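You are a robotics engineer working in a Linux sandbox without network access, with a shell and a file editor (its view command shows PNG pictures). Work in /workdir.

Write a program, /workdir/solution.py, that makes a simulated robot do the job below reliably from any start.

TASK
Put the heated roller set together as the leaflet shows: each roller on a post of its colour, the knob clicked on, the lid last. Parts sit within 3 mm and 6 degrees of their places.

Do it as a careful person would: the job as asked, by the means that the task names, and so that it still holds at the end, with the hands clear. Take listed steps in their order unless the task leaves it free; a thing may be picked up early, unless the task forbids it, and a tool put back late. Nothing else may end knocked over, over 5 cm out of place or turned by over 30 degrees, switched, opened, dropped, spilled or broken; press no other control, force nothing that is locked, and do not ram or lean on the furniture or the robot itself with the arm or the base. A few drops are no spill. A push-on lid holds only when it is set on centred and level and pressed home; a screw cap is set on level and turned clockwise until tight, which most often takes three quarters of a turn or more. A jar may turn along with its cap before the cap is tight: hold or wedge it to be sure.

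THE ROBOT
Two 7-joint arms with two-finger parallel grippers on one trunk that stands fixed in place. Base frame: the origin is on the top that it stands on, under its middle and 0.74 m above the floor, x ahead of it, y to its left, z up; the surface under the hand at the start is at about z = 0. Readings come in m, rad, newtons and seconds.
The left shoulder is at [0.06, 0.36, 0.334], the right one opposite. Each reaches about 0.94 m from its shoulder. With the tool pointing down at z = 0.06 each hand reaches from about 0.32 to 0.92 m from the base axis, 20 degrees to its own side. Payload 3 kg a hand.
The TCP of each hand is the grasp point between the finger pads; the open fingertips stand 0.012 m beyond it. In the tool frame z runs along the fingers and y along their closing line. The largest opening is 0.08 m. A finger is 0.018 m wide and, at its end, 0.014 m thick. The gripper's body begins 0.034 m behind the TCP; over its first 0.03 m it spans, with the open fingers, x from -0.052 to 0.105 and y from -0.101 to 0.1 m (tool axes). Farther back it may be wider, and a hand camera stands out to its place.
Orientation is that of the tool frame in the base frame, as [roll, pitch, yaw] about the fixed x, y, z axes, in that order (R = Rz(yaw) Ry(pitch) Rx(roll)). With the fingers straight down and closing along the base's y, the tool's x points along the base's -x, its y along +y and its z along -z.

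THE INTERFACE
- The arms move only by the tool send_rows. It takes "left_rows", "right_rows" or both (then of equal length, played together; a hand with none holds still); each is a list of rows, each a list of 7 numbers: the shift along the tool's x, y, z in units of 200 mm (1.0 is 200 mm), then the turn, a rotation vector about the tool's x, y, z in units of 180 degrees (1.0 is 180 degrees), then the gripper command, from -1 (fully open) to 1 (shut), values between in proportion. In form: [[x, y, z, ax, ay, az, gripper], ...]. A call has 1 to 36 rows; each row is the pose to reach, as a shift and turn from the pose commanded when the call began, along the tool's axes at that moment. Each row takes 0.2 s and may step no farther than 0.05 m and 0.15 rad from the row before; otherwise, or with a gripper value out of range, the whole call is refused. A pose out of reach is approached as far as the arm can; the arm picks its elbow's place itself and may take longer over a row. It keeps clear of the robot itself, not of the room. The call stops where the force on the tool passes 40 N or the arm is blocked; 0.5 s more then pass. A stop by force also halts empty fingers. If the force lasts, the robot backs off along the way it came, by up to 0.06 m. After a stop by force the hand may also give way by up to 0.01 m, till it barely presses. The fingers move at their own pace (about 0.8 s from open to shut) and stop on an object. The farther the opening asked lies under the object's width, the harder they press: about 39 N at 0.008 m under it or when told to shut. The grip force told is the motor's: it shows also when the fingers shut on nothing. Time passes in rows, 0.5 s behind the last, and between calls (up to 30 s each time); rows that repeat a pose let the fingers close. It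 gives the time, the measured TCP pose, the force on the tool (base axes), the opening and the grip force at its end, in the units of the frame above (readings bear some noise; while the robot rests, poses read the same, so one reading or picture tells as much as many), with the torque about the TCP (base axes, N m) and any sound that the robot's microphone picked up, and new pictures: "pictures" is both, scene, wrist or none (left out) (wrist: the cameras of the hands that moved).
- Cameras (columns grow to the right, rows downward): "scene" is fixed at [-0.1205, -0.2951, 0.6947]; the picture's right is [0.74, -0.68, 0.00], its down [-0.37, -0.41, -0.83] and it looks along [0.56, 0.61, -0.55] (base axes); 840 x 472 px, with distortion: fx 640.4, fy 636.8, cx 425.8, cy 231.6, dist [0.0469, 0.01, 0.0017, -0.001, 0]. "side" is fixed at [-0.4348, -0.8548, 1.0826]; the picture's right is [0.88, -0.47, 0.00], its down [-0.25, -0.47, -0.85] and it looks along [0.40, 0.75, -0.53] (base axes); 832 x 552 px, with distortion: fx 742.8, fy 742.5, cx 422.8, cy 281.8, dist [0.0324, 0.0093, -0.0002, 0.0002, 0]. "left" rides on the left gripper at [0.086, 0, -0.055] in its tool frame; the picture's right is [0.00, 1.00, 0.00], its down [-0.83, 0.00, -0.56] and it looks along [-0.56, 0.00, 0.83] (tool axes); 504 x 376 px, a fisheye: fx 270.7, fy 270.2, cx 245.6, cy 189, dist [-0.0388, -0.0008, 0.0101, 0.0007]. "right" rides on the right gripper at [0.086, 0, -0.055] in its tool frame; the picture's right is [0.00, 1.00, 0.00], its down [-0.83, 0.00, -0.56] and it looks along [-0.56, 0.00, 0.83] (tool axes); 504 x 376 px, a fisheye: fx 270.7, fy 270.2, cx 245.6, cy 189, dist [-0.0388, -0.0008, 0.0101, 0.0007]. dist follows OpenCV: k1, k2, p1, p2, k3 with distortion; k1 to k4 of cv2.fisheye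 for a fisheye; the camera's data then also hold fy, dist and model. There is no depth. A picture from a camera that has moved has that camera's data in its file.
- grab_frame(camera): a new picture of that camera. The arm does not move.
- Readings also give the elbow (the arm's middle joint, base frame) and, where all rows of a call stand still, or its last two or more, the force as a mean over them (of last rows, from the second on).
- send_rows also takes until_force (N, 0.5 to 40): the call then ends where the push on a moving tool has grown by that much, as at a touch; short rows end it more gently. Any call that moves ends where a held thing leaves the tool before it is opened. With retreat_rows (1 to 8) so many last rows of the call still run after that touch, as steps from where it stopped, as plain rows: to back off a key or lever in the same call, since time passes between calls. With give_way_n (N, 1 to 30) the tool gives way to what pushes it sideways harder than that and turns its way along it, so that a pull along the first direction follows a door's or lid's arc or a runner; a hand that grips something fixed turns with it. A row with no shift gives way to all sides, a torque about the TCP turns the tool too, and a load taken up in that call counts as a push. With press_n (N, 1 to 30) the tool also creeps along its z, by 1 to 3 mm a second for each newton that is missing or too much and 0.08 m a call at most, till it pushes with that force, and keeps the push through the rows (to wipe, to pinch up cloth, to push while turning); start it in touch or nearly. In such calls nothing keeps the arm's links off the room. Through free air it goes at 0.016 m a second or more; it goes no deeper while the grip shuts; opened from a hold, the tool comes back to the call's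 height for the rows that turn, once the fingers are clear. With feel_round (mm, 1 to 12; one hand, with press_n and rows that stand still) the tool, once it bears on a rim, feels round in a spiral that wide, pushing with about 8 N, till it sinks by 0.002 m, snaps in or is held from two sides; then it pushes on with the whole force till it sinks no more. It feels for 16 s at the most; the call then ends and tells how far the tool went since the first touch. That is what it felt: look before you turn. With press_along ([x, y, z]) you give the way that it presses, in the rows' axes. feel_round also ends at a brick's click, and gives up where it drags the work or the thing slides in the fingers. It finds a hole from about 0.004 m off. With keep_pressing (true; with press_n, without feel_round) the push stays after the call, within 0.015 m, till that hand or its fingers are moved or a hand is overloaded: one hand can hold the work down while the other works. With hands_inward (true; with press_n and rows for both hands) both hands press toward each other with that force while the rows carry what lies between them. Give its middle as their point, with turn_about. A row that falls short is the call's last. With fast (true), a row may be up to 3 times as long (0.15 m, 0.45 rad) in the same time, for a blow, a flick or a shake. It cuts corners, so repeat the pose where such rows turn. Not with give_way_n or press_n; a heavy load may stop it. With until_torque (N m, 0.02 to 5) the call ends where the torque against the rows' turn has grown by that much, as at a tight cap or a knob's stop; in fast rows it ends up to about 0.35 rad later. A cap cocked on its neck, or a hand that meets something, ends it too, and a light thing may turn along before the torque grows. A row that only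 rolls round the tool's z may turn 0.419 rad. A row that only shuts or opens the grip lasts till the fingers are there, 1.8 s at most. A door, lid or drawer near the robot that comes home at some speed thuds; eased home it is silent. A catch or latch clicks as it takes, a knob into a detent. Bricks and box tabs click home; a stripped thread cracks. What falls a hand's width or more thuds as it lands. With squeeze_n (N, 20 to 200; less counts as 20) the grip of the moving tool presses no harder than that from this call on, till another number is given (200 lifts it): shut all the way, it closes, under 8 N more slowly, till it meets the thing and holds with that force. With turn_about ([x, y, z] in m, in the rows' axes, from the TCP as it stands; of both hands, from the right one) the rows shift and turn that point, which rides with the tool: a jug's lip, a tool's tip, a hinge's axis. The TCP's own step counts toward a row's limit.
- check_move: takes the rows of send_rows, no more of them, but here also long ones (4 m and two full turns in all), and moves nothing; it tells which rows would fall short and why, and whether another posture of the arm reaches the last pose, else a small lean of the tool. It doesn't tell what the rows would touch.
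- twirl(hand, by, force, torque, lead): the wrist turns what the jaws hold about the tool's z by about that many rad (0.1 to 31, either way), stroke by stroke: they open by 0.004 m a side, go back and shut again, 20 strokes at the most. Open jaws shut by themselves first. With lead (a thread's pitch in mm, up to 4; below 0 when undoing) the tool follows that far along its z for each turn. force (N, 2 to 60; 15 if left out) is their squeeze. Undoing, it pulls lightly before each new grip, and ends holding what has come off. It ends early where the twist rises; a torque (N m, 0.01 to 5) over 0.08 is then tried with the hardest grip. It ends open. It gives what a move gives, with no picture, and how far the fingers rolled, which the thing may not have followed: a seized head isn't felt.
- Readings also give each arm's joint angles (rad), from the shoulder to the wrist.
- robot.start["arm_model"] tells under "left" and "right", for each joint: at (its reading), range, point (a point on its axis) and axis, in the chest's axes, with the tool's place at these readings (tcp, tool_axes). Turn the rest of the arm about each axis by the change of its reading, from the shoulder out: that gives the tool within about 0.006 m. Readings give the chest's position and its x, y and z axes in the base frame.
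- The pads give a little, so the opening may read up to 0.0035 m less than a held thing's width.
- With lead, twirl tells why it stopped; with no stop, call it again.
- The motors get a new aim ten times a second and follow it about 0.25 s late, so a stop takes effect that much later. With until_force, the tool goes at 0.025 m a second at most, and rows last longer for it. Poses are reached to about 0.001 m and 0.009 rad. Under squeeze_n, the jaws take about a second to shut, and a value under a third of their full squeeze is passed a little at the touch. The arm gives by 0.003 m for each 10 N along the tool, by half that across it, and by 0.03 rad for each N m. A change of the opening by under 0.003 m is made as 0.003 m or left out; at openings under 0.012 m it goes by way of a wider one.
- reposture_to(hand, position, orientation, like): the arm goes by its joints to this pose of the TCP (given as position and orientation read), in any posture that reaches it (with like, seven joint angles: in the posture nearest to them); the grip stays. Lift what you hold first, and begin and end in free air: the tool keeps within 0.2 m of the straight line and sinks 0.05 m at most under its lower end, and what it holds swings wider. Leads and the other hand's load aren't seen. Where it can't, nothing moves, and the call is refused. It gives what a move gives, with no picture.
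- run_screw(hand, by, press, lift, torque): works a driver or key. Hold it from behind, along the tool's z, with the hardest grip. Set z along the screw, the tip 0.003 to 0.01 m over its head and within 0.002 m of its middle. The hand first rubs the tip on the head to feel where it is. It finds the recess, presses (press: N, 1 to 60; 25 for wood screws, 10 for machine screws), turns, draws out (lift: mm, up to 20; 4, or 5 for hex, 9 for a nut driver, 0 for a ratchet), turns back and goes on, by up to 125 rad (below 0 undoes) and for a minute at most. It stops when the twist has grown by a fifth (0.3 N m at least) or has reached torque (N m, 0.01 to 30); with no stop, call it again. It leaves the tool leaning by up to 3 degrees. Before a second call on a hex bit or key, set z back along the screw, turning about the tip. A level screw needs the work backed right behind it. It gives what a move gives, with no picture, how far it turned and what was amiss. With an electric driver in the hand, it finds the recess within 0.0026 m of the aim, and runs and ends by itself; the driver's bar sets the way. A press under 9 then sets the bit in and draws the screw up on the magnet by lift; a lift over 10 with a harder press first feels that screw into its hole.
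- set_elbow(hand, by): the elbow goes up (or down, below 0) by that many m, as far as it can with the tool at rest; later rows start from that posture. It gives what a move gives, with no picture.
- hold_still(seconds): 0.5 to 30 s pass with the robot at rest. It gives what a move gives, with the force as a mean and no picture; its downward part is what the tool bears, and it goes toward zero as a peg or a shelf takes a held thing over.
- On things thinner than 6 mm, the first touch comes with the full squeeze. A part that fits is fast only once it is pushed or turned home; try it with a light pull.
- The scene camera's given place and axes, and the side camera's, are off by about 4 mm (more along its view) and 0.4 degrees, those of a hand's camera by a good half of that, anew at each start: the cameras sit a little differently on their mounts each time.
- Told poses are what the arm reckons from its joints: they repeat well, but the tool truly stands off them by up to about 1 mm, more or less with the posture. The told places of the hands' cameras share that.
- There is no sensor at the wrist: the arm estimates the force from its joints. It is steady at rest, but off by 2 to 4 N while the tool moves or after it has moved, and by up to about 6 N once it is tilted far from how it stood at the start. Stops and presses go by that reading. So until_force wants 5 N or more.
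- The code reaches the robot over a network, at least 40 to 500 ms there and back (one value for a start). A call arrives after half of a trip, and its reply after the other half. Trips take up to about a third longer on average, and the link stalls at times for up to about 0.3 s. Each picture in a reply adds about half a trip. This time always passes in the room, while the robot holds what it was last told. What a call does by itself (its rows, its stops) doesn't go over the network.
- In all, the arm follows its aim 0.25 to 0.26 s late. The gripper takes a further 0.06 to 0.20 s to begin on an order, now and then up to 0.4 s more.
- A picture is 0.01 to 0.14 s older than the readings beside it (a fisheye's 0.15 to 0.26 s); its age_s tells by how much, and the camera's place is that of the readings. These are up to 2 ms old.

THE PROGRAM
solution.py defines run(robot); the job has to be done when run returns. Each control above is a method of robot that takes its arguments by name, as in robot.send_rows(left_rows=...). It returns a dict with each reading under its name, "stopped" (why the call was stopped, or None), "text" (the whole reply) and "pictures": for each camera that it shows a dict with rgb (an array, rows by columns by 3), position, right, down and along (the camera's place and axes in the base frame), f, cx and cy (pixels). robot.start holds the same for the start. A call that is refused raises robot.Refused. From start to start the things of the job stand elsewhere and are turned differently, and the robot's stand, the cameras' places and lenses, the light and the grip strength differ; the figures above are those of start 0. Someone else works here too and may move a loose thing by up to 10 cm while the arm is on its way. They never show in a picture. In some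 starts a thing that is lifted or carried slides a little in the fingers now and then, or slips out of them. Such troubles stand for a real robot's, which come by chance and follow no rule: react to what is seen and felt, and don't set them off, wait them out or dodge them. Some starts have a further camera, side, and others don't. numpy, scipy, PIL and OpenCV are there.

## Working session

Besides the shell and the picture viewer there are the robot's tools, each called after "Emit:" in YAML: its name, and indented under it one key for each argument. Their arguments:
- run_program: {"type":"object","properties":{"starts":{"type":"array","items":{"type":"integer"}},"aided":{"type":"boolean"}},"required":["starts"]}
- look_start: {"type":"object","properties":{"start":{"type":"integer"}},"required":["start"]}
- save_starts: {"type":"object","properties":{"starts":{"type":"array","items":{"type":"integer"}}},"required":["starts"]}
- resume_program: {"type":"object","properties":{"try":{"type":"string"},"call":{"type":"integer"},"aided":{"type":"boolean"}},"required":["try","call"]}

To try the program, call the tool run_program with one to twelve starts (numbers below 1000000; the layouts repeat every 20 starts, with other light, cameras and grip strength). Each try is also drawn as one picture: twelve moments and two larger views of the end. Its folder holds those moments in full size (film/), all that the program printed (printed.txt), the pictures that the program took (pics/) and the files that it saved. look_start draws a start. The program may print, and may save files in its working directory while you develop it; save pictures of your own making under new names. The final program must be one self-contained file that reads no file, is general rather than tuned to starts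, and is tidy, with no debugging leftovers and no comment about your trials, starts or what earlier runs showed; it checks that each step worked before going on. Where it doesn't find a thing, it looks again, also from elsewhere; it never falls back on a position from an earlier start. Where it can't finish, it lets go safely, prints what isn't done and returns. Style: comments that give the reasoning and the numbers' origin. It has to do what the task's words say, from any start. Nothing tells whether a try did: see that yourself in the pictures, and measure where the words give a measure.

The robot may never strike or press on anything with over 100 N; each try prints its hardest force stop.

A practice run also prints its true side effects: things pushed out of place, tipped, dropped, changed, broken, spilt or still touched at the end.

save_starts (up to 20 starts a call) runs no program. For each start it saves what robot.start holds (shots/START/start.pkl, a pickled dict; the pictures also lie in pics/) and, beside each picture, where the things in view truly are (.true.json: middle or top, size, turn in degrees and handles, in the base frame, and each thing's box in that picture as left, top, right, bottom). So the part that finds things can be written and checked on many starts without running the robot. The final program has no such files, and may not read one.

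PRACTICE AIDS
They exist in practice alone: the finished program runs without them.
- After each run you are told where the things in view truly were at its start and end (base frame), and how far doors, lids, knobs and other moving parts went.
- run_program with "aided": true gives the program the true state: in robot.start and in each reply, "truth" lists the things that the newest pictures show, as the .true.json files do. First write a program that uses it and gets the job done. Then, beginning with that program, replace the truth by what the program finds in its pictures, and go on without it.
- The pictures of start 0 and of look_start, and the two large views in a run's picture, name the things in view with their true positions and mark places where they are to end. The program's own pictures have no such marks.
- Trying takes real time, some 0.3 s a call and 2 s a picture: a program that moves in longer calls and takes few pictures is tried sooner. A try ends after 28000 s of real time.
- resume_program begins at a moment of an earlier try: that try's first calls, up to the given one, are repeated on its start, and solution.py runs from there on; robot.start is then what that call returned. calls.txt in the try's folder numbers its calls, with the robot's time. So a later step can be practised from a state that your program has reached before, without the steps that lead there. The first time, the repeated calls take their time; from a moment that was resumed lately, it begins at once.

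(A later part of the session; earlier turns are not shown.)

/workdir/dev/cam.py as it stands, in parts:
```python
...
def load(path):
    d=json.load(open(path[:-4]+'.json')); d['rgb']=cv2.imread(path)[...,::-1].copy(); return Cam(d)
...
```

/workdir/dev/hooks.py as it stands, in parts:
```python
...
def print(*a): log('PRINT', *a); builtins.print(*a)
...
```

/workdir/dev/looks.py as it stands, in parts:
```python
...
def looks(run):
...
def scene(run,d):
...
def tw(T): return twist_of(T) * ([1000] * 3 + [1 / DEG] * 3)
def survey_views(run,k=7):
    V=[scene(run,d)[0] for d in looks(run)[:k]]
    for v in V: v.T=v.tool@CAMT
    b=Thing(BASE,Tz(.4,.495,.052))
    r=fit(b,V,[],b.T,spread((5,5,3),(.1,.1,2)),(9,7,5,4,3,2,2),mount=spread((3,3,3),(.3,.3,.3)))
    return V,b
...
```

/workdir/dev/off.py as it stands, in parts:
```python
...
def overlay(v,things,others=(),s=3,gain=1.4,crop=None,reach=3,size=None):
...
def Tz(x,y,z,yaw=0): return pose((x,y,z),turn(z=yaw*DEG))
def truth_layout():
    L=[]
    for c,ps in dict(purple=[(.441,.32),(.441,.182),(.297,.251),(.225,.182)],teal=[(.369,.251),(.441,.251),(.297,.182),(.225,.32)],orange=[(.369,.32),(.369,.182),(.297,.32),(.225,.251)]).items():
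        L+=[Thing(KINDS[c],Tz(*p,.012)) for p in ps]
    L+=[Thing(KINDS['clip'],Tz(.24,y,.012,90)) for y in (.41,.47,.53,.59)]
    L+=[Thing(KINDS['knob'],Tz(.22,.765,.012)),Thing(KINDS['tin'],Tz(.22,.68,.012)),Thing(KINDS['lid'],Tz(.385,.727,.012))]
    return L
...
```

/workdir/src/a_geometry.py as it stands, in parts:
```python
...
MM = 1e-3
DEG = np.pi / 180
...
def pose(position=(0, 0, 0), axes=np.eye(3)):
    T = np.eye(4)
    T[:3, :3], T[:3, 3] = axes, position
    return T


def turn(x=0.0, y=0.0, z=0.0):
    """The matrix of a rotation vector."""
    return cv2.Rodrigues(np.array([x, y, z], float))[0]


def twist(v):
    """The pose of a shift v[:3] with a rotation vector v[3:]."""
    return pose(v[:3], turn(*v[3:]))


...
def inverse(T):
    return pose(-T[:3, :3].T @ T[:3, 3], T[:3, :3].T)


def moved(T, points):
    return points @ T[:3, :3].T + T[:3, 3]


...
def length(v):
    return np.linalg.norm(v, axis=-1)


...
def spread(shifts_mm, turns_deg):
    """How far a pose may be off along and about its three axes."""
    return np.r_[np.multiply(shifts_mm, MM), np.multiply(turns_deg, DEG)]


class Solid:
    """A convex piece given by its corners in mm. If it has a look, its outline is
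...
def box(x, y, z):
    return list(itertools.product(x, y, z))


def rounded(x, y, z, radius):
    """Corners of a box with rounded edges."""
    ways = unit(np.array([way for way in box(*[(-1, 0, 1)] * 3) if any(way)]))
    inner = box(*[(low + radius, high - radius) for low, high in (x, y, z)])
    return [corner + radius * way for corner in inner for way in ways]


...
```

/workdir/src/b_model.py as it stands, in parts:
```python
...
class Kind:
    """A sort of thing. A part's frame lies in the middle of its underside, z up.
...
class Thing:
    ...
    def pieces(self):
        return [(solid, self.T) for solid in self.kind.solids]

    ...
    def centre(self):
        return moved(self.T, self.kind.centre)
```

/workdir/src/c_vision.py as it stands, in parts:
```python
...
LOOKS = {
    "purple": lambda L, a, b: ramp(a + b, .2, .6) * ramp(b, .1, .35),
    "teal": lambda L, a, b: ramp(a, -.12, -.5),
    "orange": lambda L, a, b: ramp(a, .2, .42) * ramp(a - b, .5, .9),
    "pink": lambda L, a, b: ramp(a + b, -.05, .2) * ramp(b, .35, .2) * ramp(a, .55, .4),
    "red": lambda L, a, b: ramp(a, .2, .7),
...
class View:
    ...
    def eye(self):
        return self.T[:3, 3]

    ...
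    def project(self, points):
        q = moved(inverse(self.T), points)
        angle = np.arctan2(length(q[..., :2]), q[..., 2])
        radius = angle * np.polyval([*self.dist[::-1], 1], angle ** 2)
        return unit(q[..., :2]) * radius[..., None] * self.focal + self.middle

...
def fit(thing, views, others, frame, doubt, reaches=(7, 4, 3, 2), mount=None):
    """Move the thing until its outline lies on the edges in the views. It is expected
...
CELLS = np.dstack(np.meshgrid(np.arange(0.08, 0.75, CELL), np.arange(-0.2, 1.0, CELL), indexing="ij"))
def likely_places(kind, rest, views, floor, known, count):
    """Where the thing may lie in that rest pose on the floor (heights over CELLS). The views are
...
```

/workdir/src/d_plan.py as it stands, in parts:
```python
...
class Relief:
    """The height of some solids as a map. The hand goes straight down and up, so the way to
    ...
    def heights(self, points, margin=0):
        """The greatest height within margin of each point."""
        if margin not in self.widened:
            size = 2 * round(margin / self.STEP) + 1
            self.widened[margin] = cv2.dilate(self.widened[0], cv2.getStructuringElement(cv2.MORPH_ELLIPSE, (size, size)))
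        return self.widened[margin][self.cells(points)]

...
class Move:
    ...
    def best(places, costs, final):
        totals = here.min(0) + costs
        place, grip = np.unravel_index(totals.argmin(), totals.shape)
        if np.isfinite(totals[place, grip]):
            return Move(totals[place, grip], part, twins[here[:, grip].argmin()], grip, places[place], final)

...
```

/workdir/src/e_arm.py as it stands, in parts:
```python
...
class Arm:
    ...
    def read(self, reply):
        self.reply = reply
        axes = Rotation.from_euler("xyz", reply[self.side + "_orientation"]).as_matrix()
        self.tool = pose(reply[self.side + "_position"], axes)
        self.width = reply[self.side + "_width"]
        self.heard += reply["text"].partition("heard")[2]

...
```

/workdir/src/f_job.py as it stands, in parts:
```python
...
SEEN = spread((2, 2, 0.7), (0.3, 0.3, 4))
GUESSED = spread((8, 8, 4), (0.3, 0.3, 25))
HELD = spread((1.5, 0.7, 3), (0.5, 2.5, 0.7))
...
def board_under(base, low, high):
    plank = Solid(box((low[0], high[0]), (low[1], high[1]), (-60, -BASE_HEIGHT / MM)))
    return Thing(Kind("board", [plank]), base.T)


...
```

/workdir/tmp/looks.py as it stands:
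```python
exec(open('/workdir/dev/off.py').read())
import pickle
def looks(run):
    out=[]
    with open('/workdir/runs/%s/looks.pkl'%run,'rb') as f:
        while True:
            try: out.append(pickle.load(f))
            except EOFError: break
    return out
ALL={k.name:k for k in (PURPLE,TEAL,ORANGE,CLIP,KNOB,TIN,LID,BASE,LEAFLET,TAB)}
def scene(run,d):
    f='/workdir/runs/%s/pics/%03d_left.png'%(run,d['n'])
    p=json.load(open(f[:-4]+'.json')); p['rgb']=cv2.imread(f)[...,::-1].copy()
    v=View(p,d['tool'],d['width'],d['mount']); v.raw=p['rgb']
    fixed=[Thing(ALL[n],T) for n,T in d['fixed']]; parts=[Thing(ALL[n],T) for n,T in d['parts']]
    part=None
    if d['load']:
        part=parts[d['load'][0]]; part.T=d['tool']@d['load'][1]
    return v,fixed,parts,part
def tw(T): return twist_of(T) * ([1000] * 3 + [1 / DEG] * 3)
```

```bash
cd /workdir; cat > tmp/t14.py <<'E'
exec(open('/workdir/dev/looks.py').read())
runs=[r[5:] for r in sorted(glob.glob('runs/016_*'))][:6]
D={r:survey_views(r) for r in runs}
D['31']=survey_views('014_start31',11)
L=looks('014_start31')
close=[scene('014_start31',L[i])[0] for i in (7,15,-3)]
rng=np.random.default_rng(0)
body=lambda look:Solid(rounded((-35, 35), (-8, 8), (72.3, 92.3), 3), look)
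top=lambda look:Solid([c for c in rounded((-34.3, 34.3), (-7.3, 7.3), (86, 92.3), 3) if c[2]>91], look)
shell=Solid(box((-121, 121), (-65, 65), (0, 72)))
LOOKS['w2']=lambda L,a,b:-4*np.clip(a-b,.05,.6)+1.8*L
LOOKS['w3']=lambda L,a,b:-4*np.clip(a-b,.05,.6)+.8*L
LOOKS['w4']=lambda L,a,b:-5*np.clip(a-b,.05,.6)
LOOKS['l2']=lambda L,a,b:3*L
T0=Tz(.385,.727,.013)
for name,sol in dict(white=[body('white')],w2=[body('w2')],w3=[body('w3')],w4=[body('w4')],topwhite=[top('white')],topw2=[body(None),top('w2')],topl2=[body(None),top('l2')],both=[body('w3'),top('l2')]).items():
    kind=Kind('lid',[shell]+sol,order=2); s=[];f=[];rank=[]
    for r,(V,b) in D.items():
        q=Thing(kind,T0); s.append(fit(q,V,[b],pose(q.centre),GUESSED)[0])
        floor=Relief([board_under(b,(-900,-900),(900,900)).pieces[0],b.pieces[0]]).heights(CELLS)
        known=[b]+truth_layout()[:16]
        P=likely_places(kind,np.eye(4),V,floor,known,5); dist=[length(p[:2,3]-T0[:2,3]) for p in P]; rank.append(int(np.argmin(dist)) if min(dist)<.012 else -1)
        for p,d in zip(P,dist):
            if d>.03:
                q=Thing(kind,p); x=fit(q,V,known,pose(q.centre),GUESSED); f.append(x[0]*x[1]/(x[1]+10))
    c=[]
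    for v in close:
        q=Thing(kind,T0); c.append(fit(q,[v],[b],pose(q.centre),SEEN)[0])
    print(name,np.array(s),'close',np.array(c),'rank',rank,'false',np.percentile(f,[50,90,100]))
E
python3 tmp/t14.py
```

```text
white [0.41 0.36 0.41 0.41 0.39 0.36 0.53] close [0.79 0.93 0.82] rank [2, 0, 1, 0, 0, 0, 4] false [0.22 0.38 0.45]
w2 [0.7  0.68 0.71 0.68 0.69 0.61 0.71] close [0.98 0.99 0.85] rank [1, 1, 0, 0, 1, 3, 4] false [0.23 0.33 0.37]
w3 [0.5  0.43 0.5  0.52 0.51 0.41 0.56] close [0.83 0.99 0.81] rank [-1, -1, -1, -1, -1, -1, -1] false [0.24 0.29 0.36]
w4 [0.22 0.21 0.14 0.23 0.22 0.23 0.4 ] close [0.76 0.99 0.72] rank [-1, -1, -1, -1, -1, -1, -1] false [0.3  0.43 0.48]
topwhite [0.8  0.74 0.66 0.65 0.57 0.67 0.74] close [0.49 0.97 0.39] rank [3, 1, 0, 1, 1, 1, 3] false [0.28 0.37 0.39]
topw2 [0.86 0.81 0.75 0.72 0.6  0.75 0.84] close [0.64 1.   0.51] rank [4, 1, 1, 1, 1, 2, 3] false [0.22 0.37 0.39]
topl2 [0.85 0.78 0.71 0.66 0.6  0.7  0.78] close [0.53 1.   0.55] rank [2, 2, 0, 1, 2, 4, 4] false [0.35 0.42 0.45]
both [0.68 0.6  0.65 0.69 0.63 0.6  0.64] close [0.69 0.86 0.46] rank [-1, 2, -1, 2, 2, -1, 4] false [0.2  0.42 0.44]
```

```bash
cd /workdir; sed -i 's/"white": lambda L, a, b: .*/"white": lambda L, a, b: -4 * np.clip(a - b, .05, .6) + 1.8 * L,/' src/c_vision.py; ls shots/0/pics shots/0; python3 - <<'E'
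import json,glob
seen=set()
for f in glob.glob('/workdir/shots/0/pics/*.true.json'):
    d=json.load(open(f))
    for t in (d if isinstance(d,list) else d.get('things',d)):
        s=json.dumps({k:v for k,v in t.items() if k!='box'})
        if 'roller' not in s and s not in seen: seen.add(s); print(s[:330])
E
cat > tmp/t15.py <<'E'
exec(open('/workdir/dev/looks.py').read())
run='014_start31'; L=looks(run); ims=[]
for d in L[-22:]:
    if d['stage'] in('pick','carry_out'):
        v,fixed,parts,part=scene(run,d); part=min(parts,key=lambda p:length(p.centre[:2]-v.tool[:2,3]))
        if part.kind.name in('knob','tin'): ims.append(overlay(v,[],[],s=4,crop=part.centre,size=240,gain=1.5))
cv2.imwrite('tmp/o.png',np.vstack([np.hstack(ims[:3]),np.hstack(ims[3:6])]))
E
python3 tmp/t15.py
```

```text
shots/0:
pics
start.pkl

shots/0/pics:
000_left.json
000_left.png
000_left.true.json
000_right.json
000_right.png
000_right.true.json
000_scene.json
000_scene.png
000_scene.true.json
000_side.json
000_side.png
000_side.true.json
{"name": "claw clip", "centre": [0.24, 0.59, 0.035], "size": [0.026, 0.025, 0.046], "yaw": -90.0, "tilt": 0, "foot_top_z": [0.012, 0.058]}
{"name": "claw clip", "centre": [0.24, 0.53, 0.035], "size": [0.026, 0.025, 0.046], "yaw": -90.0, "tilt": 0, "foot_top_z": [0.012, 0.058]}
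{"name": "claw clip", "centre": [0.24, 0.47, 0.035], "size": [0.026, 0.025, 0.046], "yaw": -90.0, "tilt": 0, "foot_top_z": [0.012, 0.058]}
{"name": "claw clip", "centre": [0.24, 0.41, 0.035], "size": [0.026, 0.025, 0.046], "yaw": -90.0, "tilt": 0, "foot_top_z": [0.012, 0.058]}
```

View /workdir/tmp/o.png

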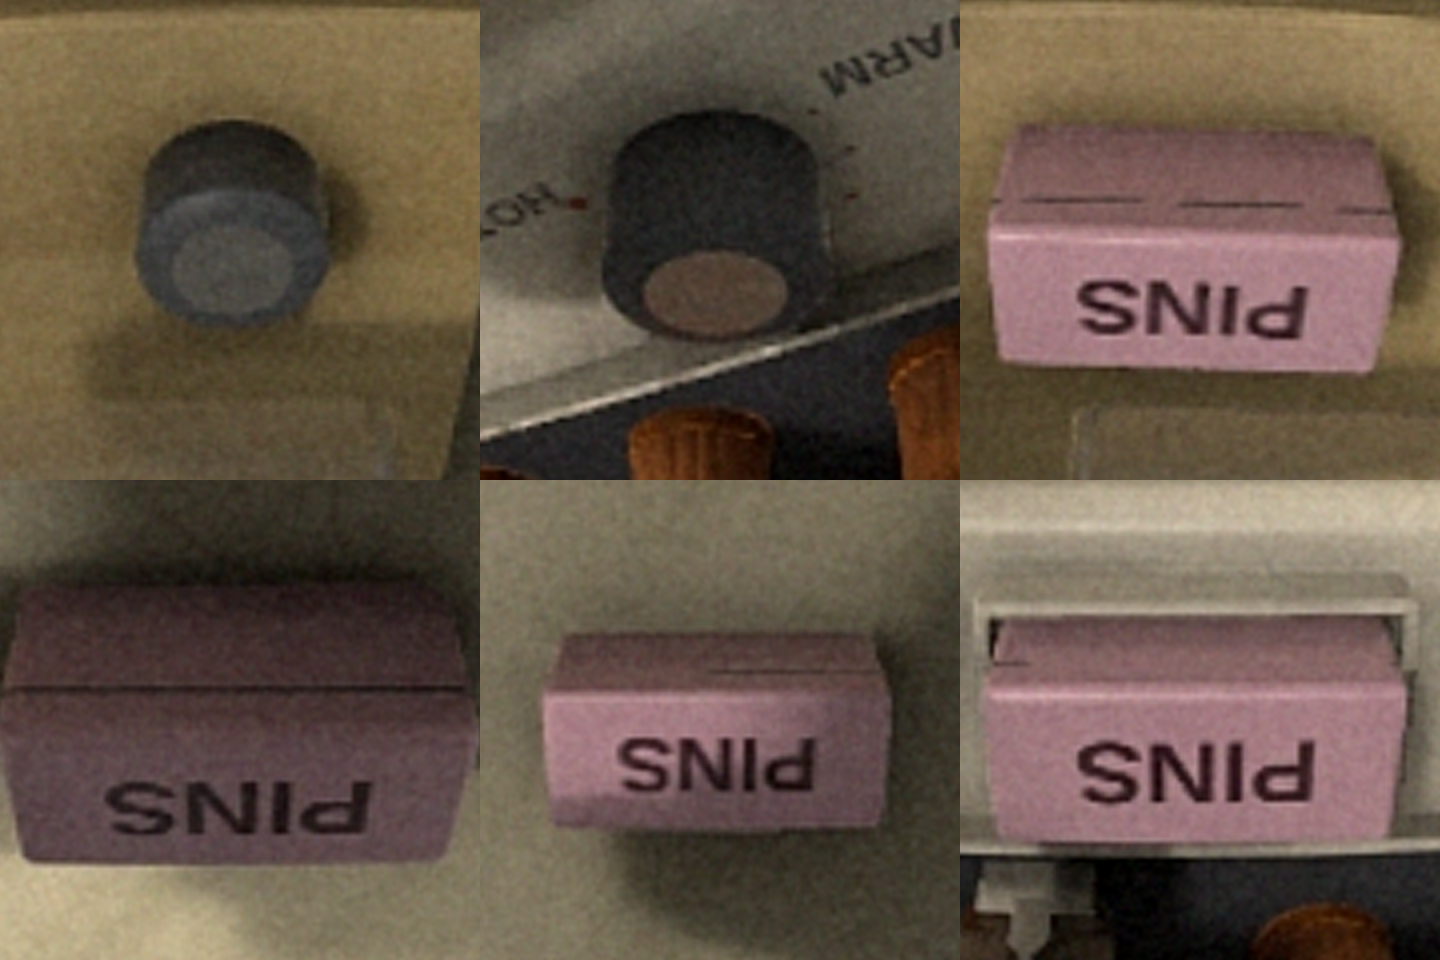

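```bash
cd /workdir; cat > tmp/t16.py <<'E'
exec(open('/workdir/dev/looks.py').read())
run='014_start31'
L=looks(run)
rng=np.random.default_rng(0)
def multi(part,v,oth,starts,reaches,HELD):
    T0=part.T; best=[]
    for z in starts:
        q=Thing(part.kind,v.tool@pose((0,0,z*MM))@inverse(v.tool)@T0)
        r=fit(q,[v],oth,v.tool,HELD,reaches); best.append((r[0]-.005*abs(z),q.T,r))
    b=max(best,key=lambda x:x[0]); part.T=b[1]; return b[2]
for starts,reaches,H in (((0,),(12,8,5,3,2),HELD),((0,4,-4,8),(8,5,3,2),HELD),((0,3,-3,6),(8,5,3,2,2),spread((1.5,.5,2),(.5,2.5,.7)))):
  print(starts,reaches)
  for d in L:
    if d['stage']!='aim_at' or d['n']==85: continue
    v,fixed,parts,part=scene(run,d)
    if 'roller' in part.kind.name and d['n']>120: continue
    T0=part.T; oth=[t for t in fixed+parts if t is not part]
    r=multi(part,v,oth,starts,reaches,H); T1=part.T; h=tw(inverse(v.tool)@part.T@inverse(T0)@v.tool)
    E=[]
    for k in range(6):
        p=np.array([rng.normal()*1.2*MM,0,rng.choice([-1,-1,1])*3.5*MM,0,rng.choice([-1,1])*3*DEG,0])
        part.T=v.tool@twist(p)@inverse(v.tool)@T1
        multi(part,v,oth,starts,reaches,H); E.append(tw(inverse(T1)@part.T))
    E=np.array(E)
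    print('  ',part.kind.name[:6],'lean %3.0f'%(np.arctan2(v.tool[2,0],-v.tool[2,2])/DEG),'%.2f'%r[0],r[1],h.round(1),'foot err xy %.1f z %.1f tilt %.1f'%tuple(np.sqrt(np.mean(x**2)) for x in (length(E[:,:2]),E[:,2],length(E[:,3:5]))))
E
python3 tmp/t16.py
```

```text
(0,) (12, 8, 5, 3, 2)
   purple lean  -0 0.87 150 [-0.5  0.3  0.   0.5  0.3  0. ] foot err xy 0.1 z 0.0 tilt 0.2
   purple lean  -0 0.86 136 [-1.   0.1 -0.1  0.6  0.3 -0. ] foot err xy 0.3 z 0.1 tilt 0.4
   clip lean  15 0.74 92 [ 0.9  0.1  1.3  0.2  0.1 -0.1] foot err xy 0.3 z 0.5 tilt 0.7
   clip lean  30 0.86 63 [ 0.2  0.7  1.8 -0.5  0.3 -0.1] foot err xy 1.4 z 1.0 tilt 1.4
   clip lean   5 0.86 72 [-0.3  0.3 -0.6 -0.  -0.8  0.4] foot err xy 0.4 z 0.8 tilt 0.6
   clip lean  40 0.71 38 [-0.5  0.2  3.9 -0.1 -4.5 -0. ] foot err xy 0.7 z 1.2 tilt 1.3
   clip lean  -0 0.90 79 [ 0.3  0.2 -1.6  0.4 -0.5  0.3] foot err xy 0.4 z 0.6 tilt 0.6
   clip lean  55 0.97 34 [-0.2  0.4  1.6 -0.1  0.2 -0.1] foot err xy 1.0 z 0.6 tilt 2.0
   clip lean   5 0.84 69 [ 0.5 -0.5 -0.6  0.5 -1.5  0. ] foot err xy 0.8 z 1.1 tilt 1.7
   knob lean -15 0.62 87 [ 0.6  0.3 -0.1 -0.1  0.1  0. ] foot err xy 0.7 z 0.3 tilt 0.5
   tin lean -10 0.96 136 [ 1.   0.4 -0.7  0.1  0.5 -0.1] foot err xy 0.3 z 0.1 tilt 0.8
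   tin lean  10 0.94 109 [-1.1  0.3 -0.1  0.2 -0.8 -0.3] foot err xy 0.2 z 0.1 tilt 1.6
   lid lean  -1 0.78 78 [-0.3  0.3 -0.6 -0.   0.3  0. ] foot err xy 3.4 z 0.8 tilt 2.3
(0, 4, -4, 8) (8, 5, 3, 2)
   purple lean  -0 0.87 150 [-0.5  0.3  0.   0.5  0.3  0. ] foot err xy 0.1 z 0.1 tilt 0.2
   purple lean  -0 0.87 137 [-1.   0.1 -0.1  0.6  0.3 -0. ] foot err xy 0.3 z 0.1 tilt 0.4
   clip lean  15 0.78 91 [ 1.2  0.1  0.9  0.2  0.2 -0. ] foot err xy 0.3 z 0.5 tilt 0.6
   clip lean  30 0.84 63 [ 0.2  0.7  1.8 -0.5  0.3 -0.1] foot err xy 0.2 z 0.9 tilt 0.6
   clip lean   5 0.89 79 [ 0.3  0.2 -1.2 -0.  -1.   0.5] foot err xy 0.2 z 0.8 tilt 1.3
   clip lean  40 0.76 38 [-1.2  0.2  4.5 -0.1 -4.6 -0. ] foot err xy 0.5 z 1.1 tilt 0.9
   clip lean  -0 0.91 78 [ 0.1  0.1 -1.4  0.3 -0.5  0.3] foot err xy 0.6 z 0.7 tilt 1.7
   clip lean  55 0.94 34 [-0.2  0.4  1.6 -0.1  0.2 -0.1] foot err xy 1.1 z 1.1 tilt 2.2
   clip lean   5 0.92 59 [-0.6 -0.7 -2.4  0.2  1.8 -0.1] foot err xy 0.4 z 0.2 tilt 2.1
   knob lean -15 0.61 87 [ 0.6  0.3 -0.1 -0.1  0.1  0. ] foot err xy 0.8 z 0.3 tilt 0.6
   tin lean -10 0.96 136 [ 1.   0.4 -0.7  0.1  0.5 -0.1] foot err xy 0.4 z 0.1 tilt 0.9
   tin lean  10 0.94 109 [-1.1  0.3 -0.1  0.2 -0.8 -0.3] foot err xy 0.2 z 0.1 tilt 1.0
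   lid lean  -1 0.79 77 [-0.3  0.3 -0.5 -0.   0.3  0. ] foot err xy 3.0 z 0.5 tilt 2.0
(0, 3, -3, 6) (8, 5, 3, 2, 2)
   purple lean  -0 0.87 150 [-0.5  0.3  0.   0.5  0.3  0.1] foot err xy 0.2 z 0.1 tilt 0.2
   purple lean  -0 0.88 137 [-1.   0.1 -0.2  0.6  0.4 -0. ] foot err xy 0.3 z 0.1 tilt 0.4
   clip lean  15 0.77 93 [1.  0.1 1.2 0.2 0.1 0. ] foot err xy 0.2 z 0.5 tilt 0.6
   clip lean  30 0.84 63 [ 0.4  0.6  1.7 -0.6  0.3 -0.1] foot err xy 0.3 z 0.7 tilt 0.4
   clip lean   5 0.88 73 [-0.3  0.3 -0.7 -0.  -0.9  0.4] foot err xy 0.6 z 1.0 tilt 1.1
   clip lean  40 0.84 37 [-1.5  0.2  4.7 -0.1 -4.6 -0. ] foot err xy 0.6 z 0.6 tilt 1.1
   clip lean  -0 0.90 79 [ 0.1  0.1 -1.4  0.3 -0.5  0.3] foot err xy 0.9 z 0.8 tilt 1.8
   clip lean  55 0.97 34 [-0.2  0.3  1.5 -0.1  0.3 -0.1] foot err xy 1.0 z 0.8 tilt 2.0
   clip lean   5 0.93 60 [-0.7 -0.6 -2.6  0.4  2.1 -0.2] foot err xy 0.6 z 0.7 tilt 2.1
   knob lean -15 0.62 87 [ 0.5  0.3 -0.1 -0.1  0.1  0. ] foot err xy 0.8 z 0.3 tilt 0.6
   tin lean -10 0.96 136 [ 1.   0.4 -0.7  0.   0.5 -0.1] foot err xy 0.3 z 0.1 tilt 0.9
   tin lean  10 0.94 108 [-1.   0.3 -0.1  0.1 -0.9 -0.3] foot err xy 0.1 z 0.1 tilt 1.0
   lid lean  -1 0.79 77 [-0.3  0.3 -0.5 -0.   0.4  0.1] foot err xy 3.7 z 1.2 tilt 2.6
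```

```bash
cd /workdir; cat > tmp/t17.py <<'E'
exec(open('/workdir/dev/looks.py').read())
run='014_start31'; L=looks(run); ims=[]
S=.1
xs,ys=np.arange(10,-10,-S),np.arange(22,-22,-S)   # rows: +x up ; columns: +y left
G=np.dstack([*np.meshgrid(xs,ys,indexing='ij'),np.full((len(xs),len(ys)),26.2)])*MM
for d in L[-22:]:
    if d['stage'] in('pick','carry_out'):
        v,fixed,parts,part=scene(run,d); part=min(parts,key=lambda p:length(p.centre[:2]-v.tool[:2,3]))
        if part.kind.name!='tin': continue
        if part.T[:3,0]@v.tool[:3,0]>0: part.T=part.T@pose(axes=turn(z=np.pi))
        print(fit(part,[v],[t for t in fixed+parts if t is not part],pose(part.centre),SEEN))
        im=cv2.remap(v.raw,np.float32(v.project(moved(part.T,G))),None,cv2.INTER_CUBIC)[...,::-1]
        im=np.clip(im*(170/im.mean()),0,255).astype(np.uint8)
        im[::20,::4]=0; im[::4,::20]=0
        ims.append(im)
cv2.imwrite('tmp/o.png',np.vstack([np.hstack(ims[:2]),np.hstack(ims[2:4])]))
E
python3 tmp/t17.py
```

```text
(np.float64(1.0), 104)
(np.float64(0.9747899159663865), 119)
(np.float64(1.0), 89)
(np.float64(0.9428571428571428), 70)
```

View /workdir/tmp/o.png

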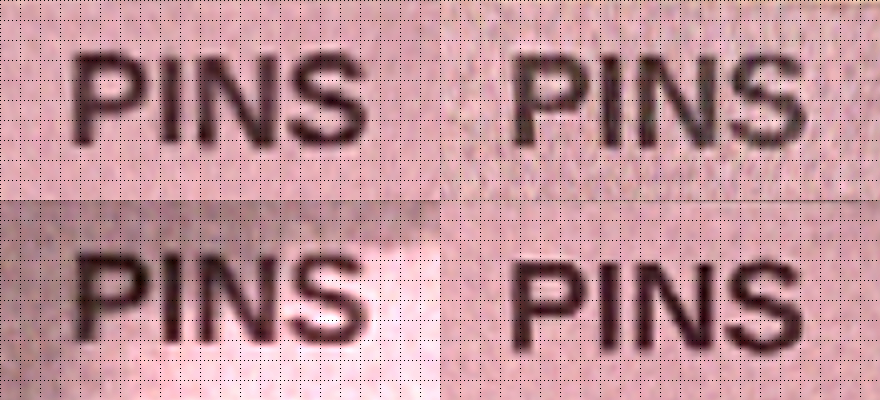

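```bash
cd /workdir && cat build.sh && wc -l src/* dev/* && cat src/a_geometry.py src/b_model.py
```

```text
#!/bin/sh
cd /workdir
if [ "$1" = dev ]; then cat src/*.py dev/hooks.py > solution.py; else cat src/*.py > solution.py; fi
python3 -m py_compile solution.py && rm -rf __pycache__ && wc -l solution.py
  130 src/a_geometry.py
  149 src/b_model.py
  211 src/c_vision.py
  167 src/d_plan.py
   84 src/e_arm.py
  403 src/f_job.py
   54 dev/cam.py
    5 dev/clipsets.py
   62 dev/geo.py
   59 dev/hooks.py
   30 dev/kin.py
   39 dev/lib0.py
   33 dev/looks.py
   15 dev/mont.py
   40 dev/off.py
   88 dev/probe.py
   15 dev/rect.py
   40 dev/shape.py
  135 dev/stat.py
   19 dev/t_plan.py
   20 dev/tone.py
 1798 total
"""Put the heated roller set together: rollers, clips, knob, tin and lid, in the leaflet's order.

The left hand does the work and its camera does the seeing. Every thing is a few convex
solids whose outline is fitted to the pictures. For each part the program picks a grip that
is free and in reach at both ends, or else sets the part down in the open to take it anew.
It looks before each grip, over each seat and after letting go, and feels each part home.
Whatever doesn't go as expected leads to a new look over the table and a new plan.
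"""
import itertools

import cv2
import numpy as np
from scipy.spatial import ConvexHull
from scipy.spatial.transform import Rotation

MM = 1e-3
DEG = np.pi / 180
UP = np.array([0.0, 0.0, 1.0])


class Trouble(Exception):
    """A step didn't work out."""


# ------------------------------------------------------------------ poses and solids

def pose(position=(0, 0, 0), axes=np.eye(3)):
    T = np.eye(4)
    T[:3, :3], T[:3, 3] = axes, position
    return T


def turn(x=0.0, y=0.0, z=0.0):
    """The matrix of a rotation vector."""
    return cv2.Rodrigues(np.array([x, y, z], float))[0]


def twist(v):
    """The pose of a shift v[:3] with a rotation vector v[3:]."""
    return pose(v[:3], turn(*v[3:]))


def twist_of(T):
    return np.r_[T[:3, 3], Rotation.from_matrix(T[:3, :3]).as_rotvec()]


def inverse(T):
    return pose(-T[:3, :3].T @ T[:3, 3], T[:3, :3].T)


def moved(T, points):
    return points @ T[:3, :3].T + T[:3, 3]


def shifted(T, x=0.0, y=0.0, z=0.0):
    return pose(T[:3, 3] + (x, y, z), T[:3, :3])


def length(v):
    return np.linalg.norm(v, axis=-1)


def unit(v):
    return v / np.maximum(length(v), 1e-12)[..., None]


def spread(shifts_mm, turns_deg):
    """How far a pose may be off along and about its three axes."""
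    return np.r_[np.multiply(shifts_mm, MM), np.multiply(turns_deg, DEG)]


class Solid:
    """A convex piece given by its corners in mm. If it has a look, its outline is
    followed in the pictures."""

    def __init__(self, corners, look=None):
        hull = ConvexHull(np.array(corners, float) * MM)
        self.corners, self.look = hull.points[hull.vertices], look
        self.planes = np.unique(hull.equations.round(6), axis=0)
        self.centre = (hull.min_bound + hull.max_bound) / 2
        self.radius = length(self.corners - self.centre).max()

    def heights(self, T, points):
        """How far points lie outside each face, with the solid's frame at T."""
        return moved(inverse(T), points) @ self.planes[:, :3].T + self.planes[:, 3]

    def entry(self, T, eye, points, margin):
        """Where the rays from eye (0) through points (1) enter it; inf if they miss."""
        start = self.heights(T, eye) - margin
        fall = start - (self.heights(T, points) - margin)
        with np.errstate(divide="ignore", invalid="ignore"):
            cut = start / fall
        enter = np.where(fall >= 0, cut, 0).max(-1)
        leave = np.where(fall < 0, cut, np.inf).min(-1)
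        return np.where(enter < leave, enter, np.inf)


def box(x, y, z):
    return list(itertools.product(x, y, z))


def rounded(x, y, z, radius):
    """Corners of a box with rounded edges."""
    ways = unit(np.array([way for way in box(*[(-1, 0, 1)] * 3) if any(way)]))
    inner = box(*[(low + radius, high - radius) for low, high in (x, y, z)])
    return [corner + radius * way for corner in inner for way in ways]


def lathe(*rings, x=0.0, y=0.0):
    """Corners of a round piece with an upright axis, from (radius, z) pairs."""
    angles = np.arange(32) * np.pi / 16
    return [(x + r * np.cos(a), y + r * np.sin(a), z) for r, z in rings for a in angles]


def prism(half_length, profile, side=1):
    """Corners of a (y, z) profile drawn out along x."""
    return [(x, side * y, z) for x in (-half_length, half_length) for y, z in profile]


def walls(x, y, thickness, height):
    """Four walls round the rectangle x by y."""
    outer_x, outer_y = [(low - thickness, high + thickness) for low, high in (x, y)]
    return ([Solid(box((x[k], outer_x[k]), outer_y, (0, height))) for k in (0, 1)]
            + [Solid(box(outer_x, (y[k], outer_y[k]), (0, height))) for k in (0, 1)])


def skin(low, high, step):
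    """Points all over the faces of a box."""
    points = np.array(box(*[np.linspace(a, b, int((b - a) / step) + 2) for a, b in zip(low, high)]))
    return points[np.any((points == low) | (points == high), axis=1)]


# ------------------------------------------------------------------ the hand

SHOULDER = np.array([0.06, 0.36, 0.334])
DOWN = np.diag([-1.0, 1.0, -1.0])    # fingers down, the camera on the robot's side

# Boxes round the hand in mm, tool axes: palm, body, cable box, camera with bracket, last two links.
# They lie within the given spans of the gripper and are measured in the fixed cameras' pictures.
HAND = [((-22, -102, -55), (22, 102, -34)), ((-32, -102, -110), (32, 102, -55)),
        ((-53, -17, -84), (-30, 17, -49)), ((32, -15, -85), (108, 15, -52)),
        ((-44, -44, -150), (44, 44, -110)), ((-55, -55, -250), (55, 55, -150))]
# A finger's (y from the pad, z) profile in mm: the given tip, and the wider shank behind it.
FINGER = [[(0, 12), (14, 12), (14, -9), (0, -9)], [(0, -9), (14, -8), (25, -24), (25, -45), (0, -45)]]


def hand_axes(yaw, lean):
    """Fingers down, turned by yaw, and leaning away from the camera's side."""
    return turn(z=yaw) @ DOWN @ turn(y=lean)


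def finger_solids(width):
    return [Solid(prism(9, np.add(profile, (width / 2 / MM, 0)), side))
            for profile in FINGER for side in (-1, 1)]


def hand_points(width):
    """Points on the hand, close enough that no post or rail passes between them.
    The body is only known roughly, so it gets 3 mm more."""
    tip = skin((-9, 0, -8), (9, 14, 12), 7)
    shank = np.array([(x, y, z) for x in (-9, 0, 9) for y, z in ((19, -16), (25, -24), (25, -34), (5, -20))])
    finger = np.vstack([tip, shank]) + (0, width / 2 / MM, 0)
    body = [skin(np.subtract(low, 3), np.add(high, 3), 14 if high[2] > -53 else 25) for low, high in HAND]
    return np.vstack([finger, finger * (1, -1, 1), *body]) * MM


# ------------------------------------------------------------------ the set
# Sizes are in mm, from outlines fitted to close views and from the gripper's openings.

class Kind:
    """A sort of thing. A part's frame lies in the middle of its underside, z up.

    holds: how it can be gripped, best first: (turn of the closing line from y in degrees,
        width, largest lean from its z in degrees, points (across, up) to close on).
    falls: rotation vectors, in degrees, into the other poses in which it comes to rest.
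    order: how many turns about z leave it the same. flips: it is the same upside down.
    shown: the share of its outline that usually shows as edges (less for gloss and pale on pale).
    """

    def __init__(self, name, solids, holds=(), falls=(), order=1, flips=False, shown=0.95):
        self.name, self.solids, self.round, self.shown = name, solids, order > 2, shown
        self.corners = np.vstack([solid.corners for solid in solids])
        low, high = self.corners.min(0), self.corners.max(0)
        self.centre = (low + high) / 2
        self.twins = [pose(axes=turn(z=2 * np.pi * k / order)) for k in range(order)]
        if flips:
            self.twins += [pose((0, 0, low[2] + high[2]), turn(x=np.pi)) @ twin for twin in self.twins]
        self.rests = [np.eye(4)] + [self.resting(turn(*np.multiply(fall, DEG))) for fall in falls]
        if holds:
            self.points = skin(low, high, 10 * MM)
            self.grips, self.widths, self.costs = map(np.array, zip(*self.list_grips(holds)))

    def resting(self, axes):
        x, y, _ = axes @ self.centre
        return pose((-x, -y, -(self.corners @ axes[2]).min()), axes)

    def list_grips(self, holds):
        """The tool's pose in the part's frame, the width and the cost of every grip."""
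        sides = (0,) if self.round else (0, 180)
        for rank, (heading, width, most, points) in enumerate(holds):
            for (k, (across, up)), side, lean, (back, extra) in itertools.product(
                    enumerate(points), sides, range(-most, most + 1, 5), ((4, 0), (8, 0.5), (0, 0.7))):
                axes = hand_axes((heading + side) * DEG, lean * DEG)
                grip = pose((turn(z=heading * DEG) @ (across, 0, up) - back * axes[:, 2]) * MM, axes)
                if moved(inverse(grip), self.corners)[:, 2].min() > -28 * MM:    # the palm is at -34
                    yield grip, width * MM, 3 * rank + k + extra


def roller(colour, flange, bore):
    """A ribbed core between two flanges; its ends show the dark bore. Held near the top,
    it leaves room for the fingers between its neighbours."""
    rings = [(flange - 0.7, 0, 62.2, colour), (flange, 0, 3.3, colour), (flange, 58.9, 62.2, colour),
             (bore, -0.2, 0, "dark"), (bore, 62.2, 62.4, "dark")]
    solids = [Solid(lathe((r, low), (r, high)), look) for r, low, high, look in rings]
    holds = [(0, 2 * flange, 90, [(0, 53), (0, 44), (0, 35)])]
    return Kind(colour + " roller", solids, holds, falls=[(90, 0, 0)], order=24, flips=True)


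CLAW = [(4.7, 0), (7.7, 0), (12.3, 8.6), (12.5, 16.6), (11.6, 24), (5.5, 32), (3.8, 32), (3.6, 4)]
HINGE = [(0, 27), (4, 27), (4, 31), (0, 31)]
WING = [(2.5, 30), (4, 30), (9.5, 37.5), (9.5, 47), (7, 47)]

PURPLE, TEAL, ORANGE = roller("purple", 17.7, 9.8), roller("teal", 14.7, 8.3), roller("orange", 12, 6.8)
CLIP = Kind("clip",
            [Solid(prism(half, profile, side), "brown")
             for half, profile in ((13, CLAW), (13, HINGE), (7.8, WING)) for side in (-1, 1)],
            [(0, 19, 60, [(0, 42)]), (90, 26, 180, [(0, 22), (7, 20), (-7, 20), (7, 12), (-7, 12)])],
            falls=[(0, 90, 0), (97, 0, 0), (180, 0, 0)], order=2, shown=0.85)
KNOB = Kind("knob",
            [Solid(lathe((13, 0), (13, 14.2), (11, 16)), "grey"), Solid(lathe((8, 16), (8, 16.2)), "light")],
            [(0, 26, 180, [(0, 13), (0, 9), (7, 9), (-7, 9)])], falls=[(90, 0, 0), (180, 0, 0)], order=24)
TIN = Kind("tin", [Solid(rounded((-11.8, 11.8), (-26, 26), (0, 26.2), 1.7), "pink")],
           [(0, 52, 180, [(0, 21), (7, 18), (-7, 18), (7, 9), (-7, 9)])], falls=[(90, 0, 0)], order=2)
LID = Kind("lid",    # it is clear, so only its handle is followed
           [Solid(box((-121, 121), (-65, 65), (0, 72))), Solid(rounded((-35, 35), (-8, 8), (72.3, 92.3), 3), "white")],
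           [(0, 16, 15, [(0, 85)])], order=2, shown=0.75)

# The base's frame lies in the middle of its deck, x pointing away from the control panel.
# Each post stands in a ring of its roller's colour and width.
BASE_HEIGHT = 40 * MM
POST_LINES = [(PURPLE, 65, 18, 8.5), (TEAL, 22, 15, 7), (ORANGE, -16, 12, 5.5)]    # x, radii of ring and post
POST_ROWS = (93, 46, -1, -48)
RAIL_Y, BAYS = -95.3, (69.5, 39.5, 9.5, -20.5)
BASE = Kind("base", [
    Solid(box((-99, 99), (-128, 128), (-40, 0))),
    *[Solid(lathe((ring, -0.1), (ring, 0), x=x, y=y), kind.solids[0].look)
      for kind, x, ring, _ in POST_LINES for y in POST_ROWS],
    *[Solid(lathe((post, 0), (post, 45), (post / 2, 50), x=x, y=y))
      for _, x, _, post in POST_LINES for y in POST_ROWS],
    Solid(box((-36, 85), (RAIL_Y - 3, RAIL_Y + 3), (0, 18))),
    Solid(box((-36, 85), (RAIL_Y - 3, RAIL_Y + 3), (19, 19.5)), "light"),    # the rail's top
    Solid(lathe((3.5, 0), (3, 2), x=-72), "red"),                            # lamp
    Solid(lathe((3, 0), (3, 8), x=-72, y=80)),                               # the knob's spindle
    *walls((-43.7, 91), (-122, 121), 3, 8),                                  # the lid's rim
    *walls((-85.5, -58.5), (-97.8, -42.8), 3, 8)])                           # the tin's pocket
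# Things to keep clear of: the leaflet leaning back by 30 degrees behind the base (base's frame),
# and the tab that each clip is laid out on (clip's frame).
LEAFLET = Kind("leaflet", [Solid([(x, y, z) for y in (-260, 240) for x, z in ((115, -52), (300, -52), (300, 268))])])
TAB = Kind("tab", [Solid(box((-12, 12), (-2, 2), (0, 10)))])

# Where the parts go in the base's frame, in the leaflet's order. The far bays are filled first
# so that the camera sees the rail ahead of each clip.
SEATS = [(kind, pose((x * MM, y * MM, 0), turn(z=yaw * DEG))) for kind, x, y, yaw in [
    *[(kind, x, y, 0) for kind, x, _, _ in POST_LINES for y in POST_ROWS],
    *[(CLIP, x, RAIL_Y, 0) for x in BAYS],
    (KNOB, -72, 80, 0), (TIN, -72, -70.3, 0), (LID, 23.8, 0, 90)]]


class Thing:
    def __init__(self, kind, T):
        self.kind, self.T = kind, T

    @property
    def pieces(self):
        return [(solid, self.T) for solid in self.kind.solids]

    @property
    def centre(self):
        return moved(self.T, self.kind.centre)
```

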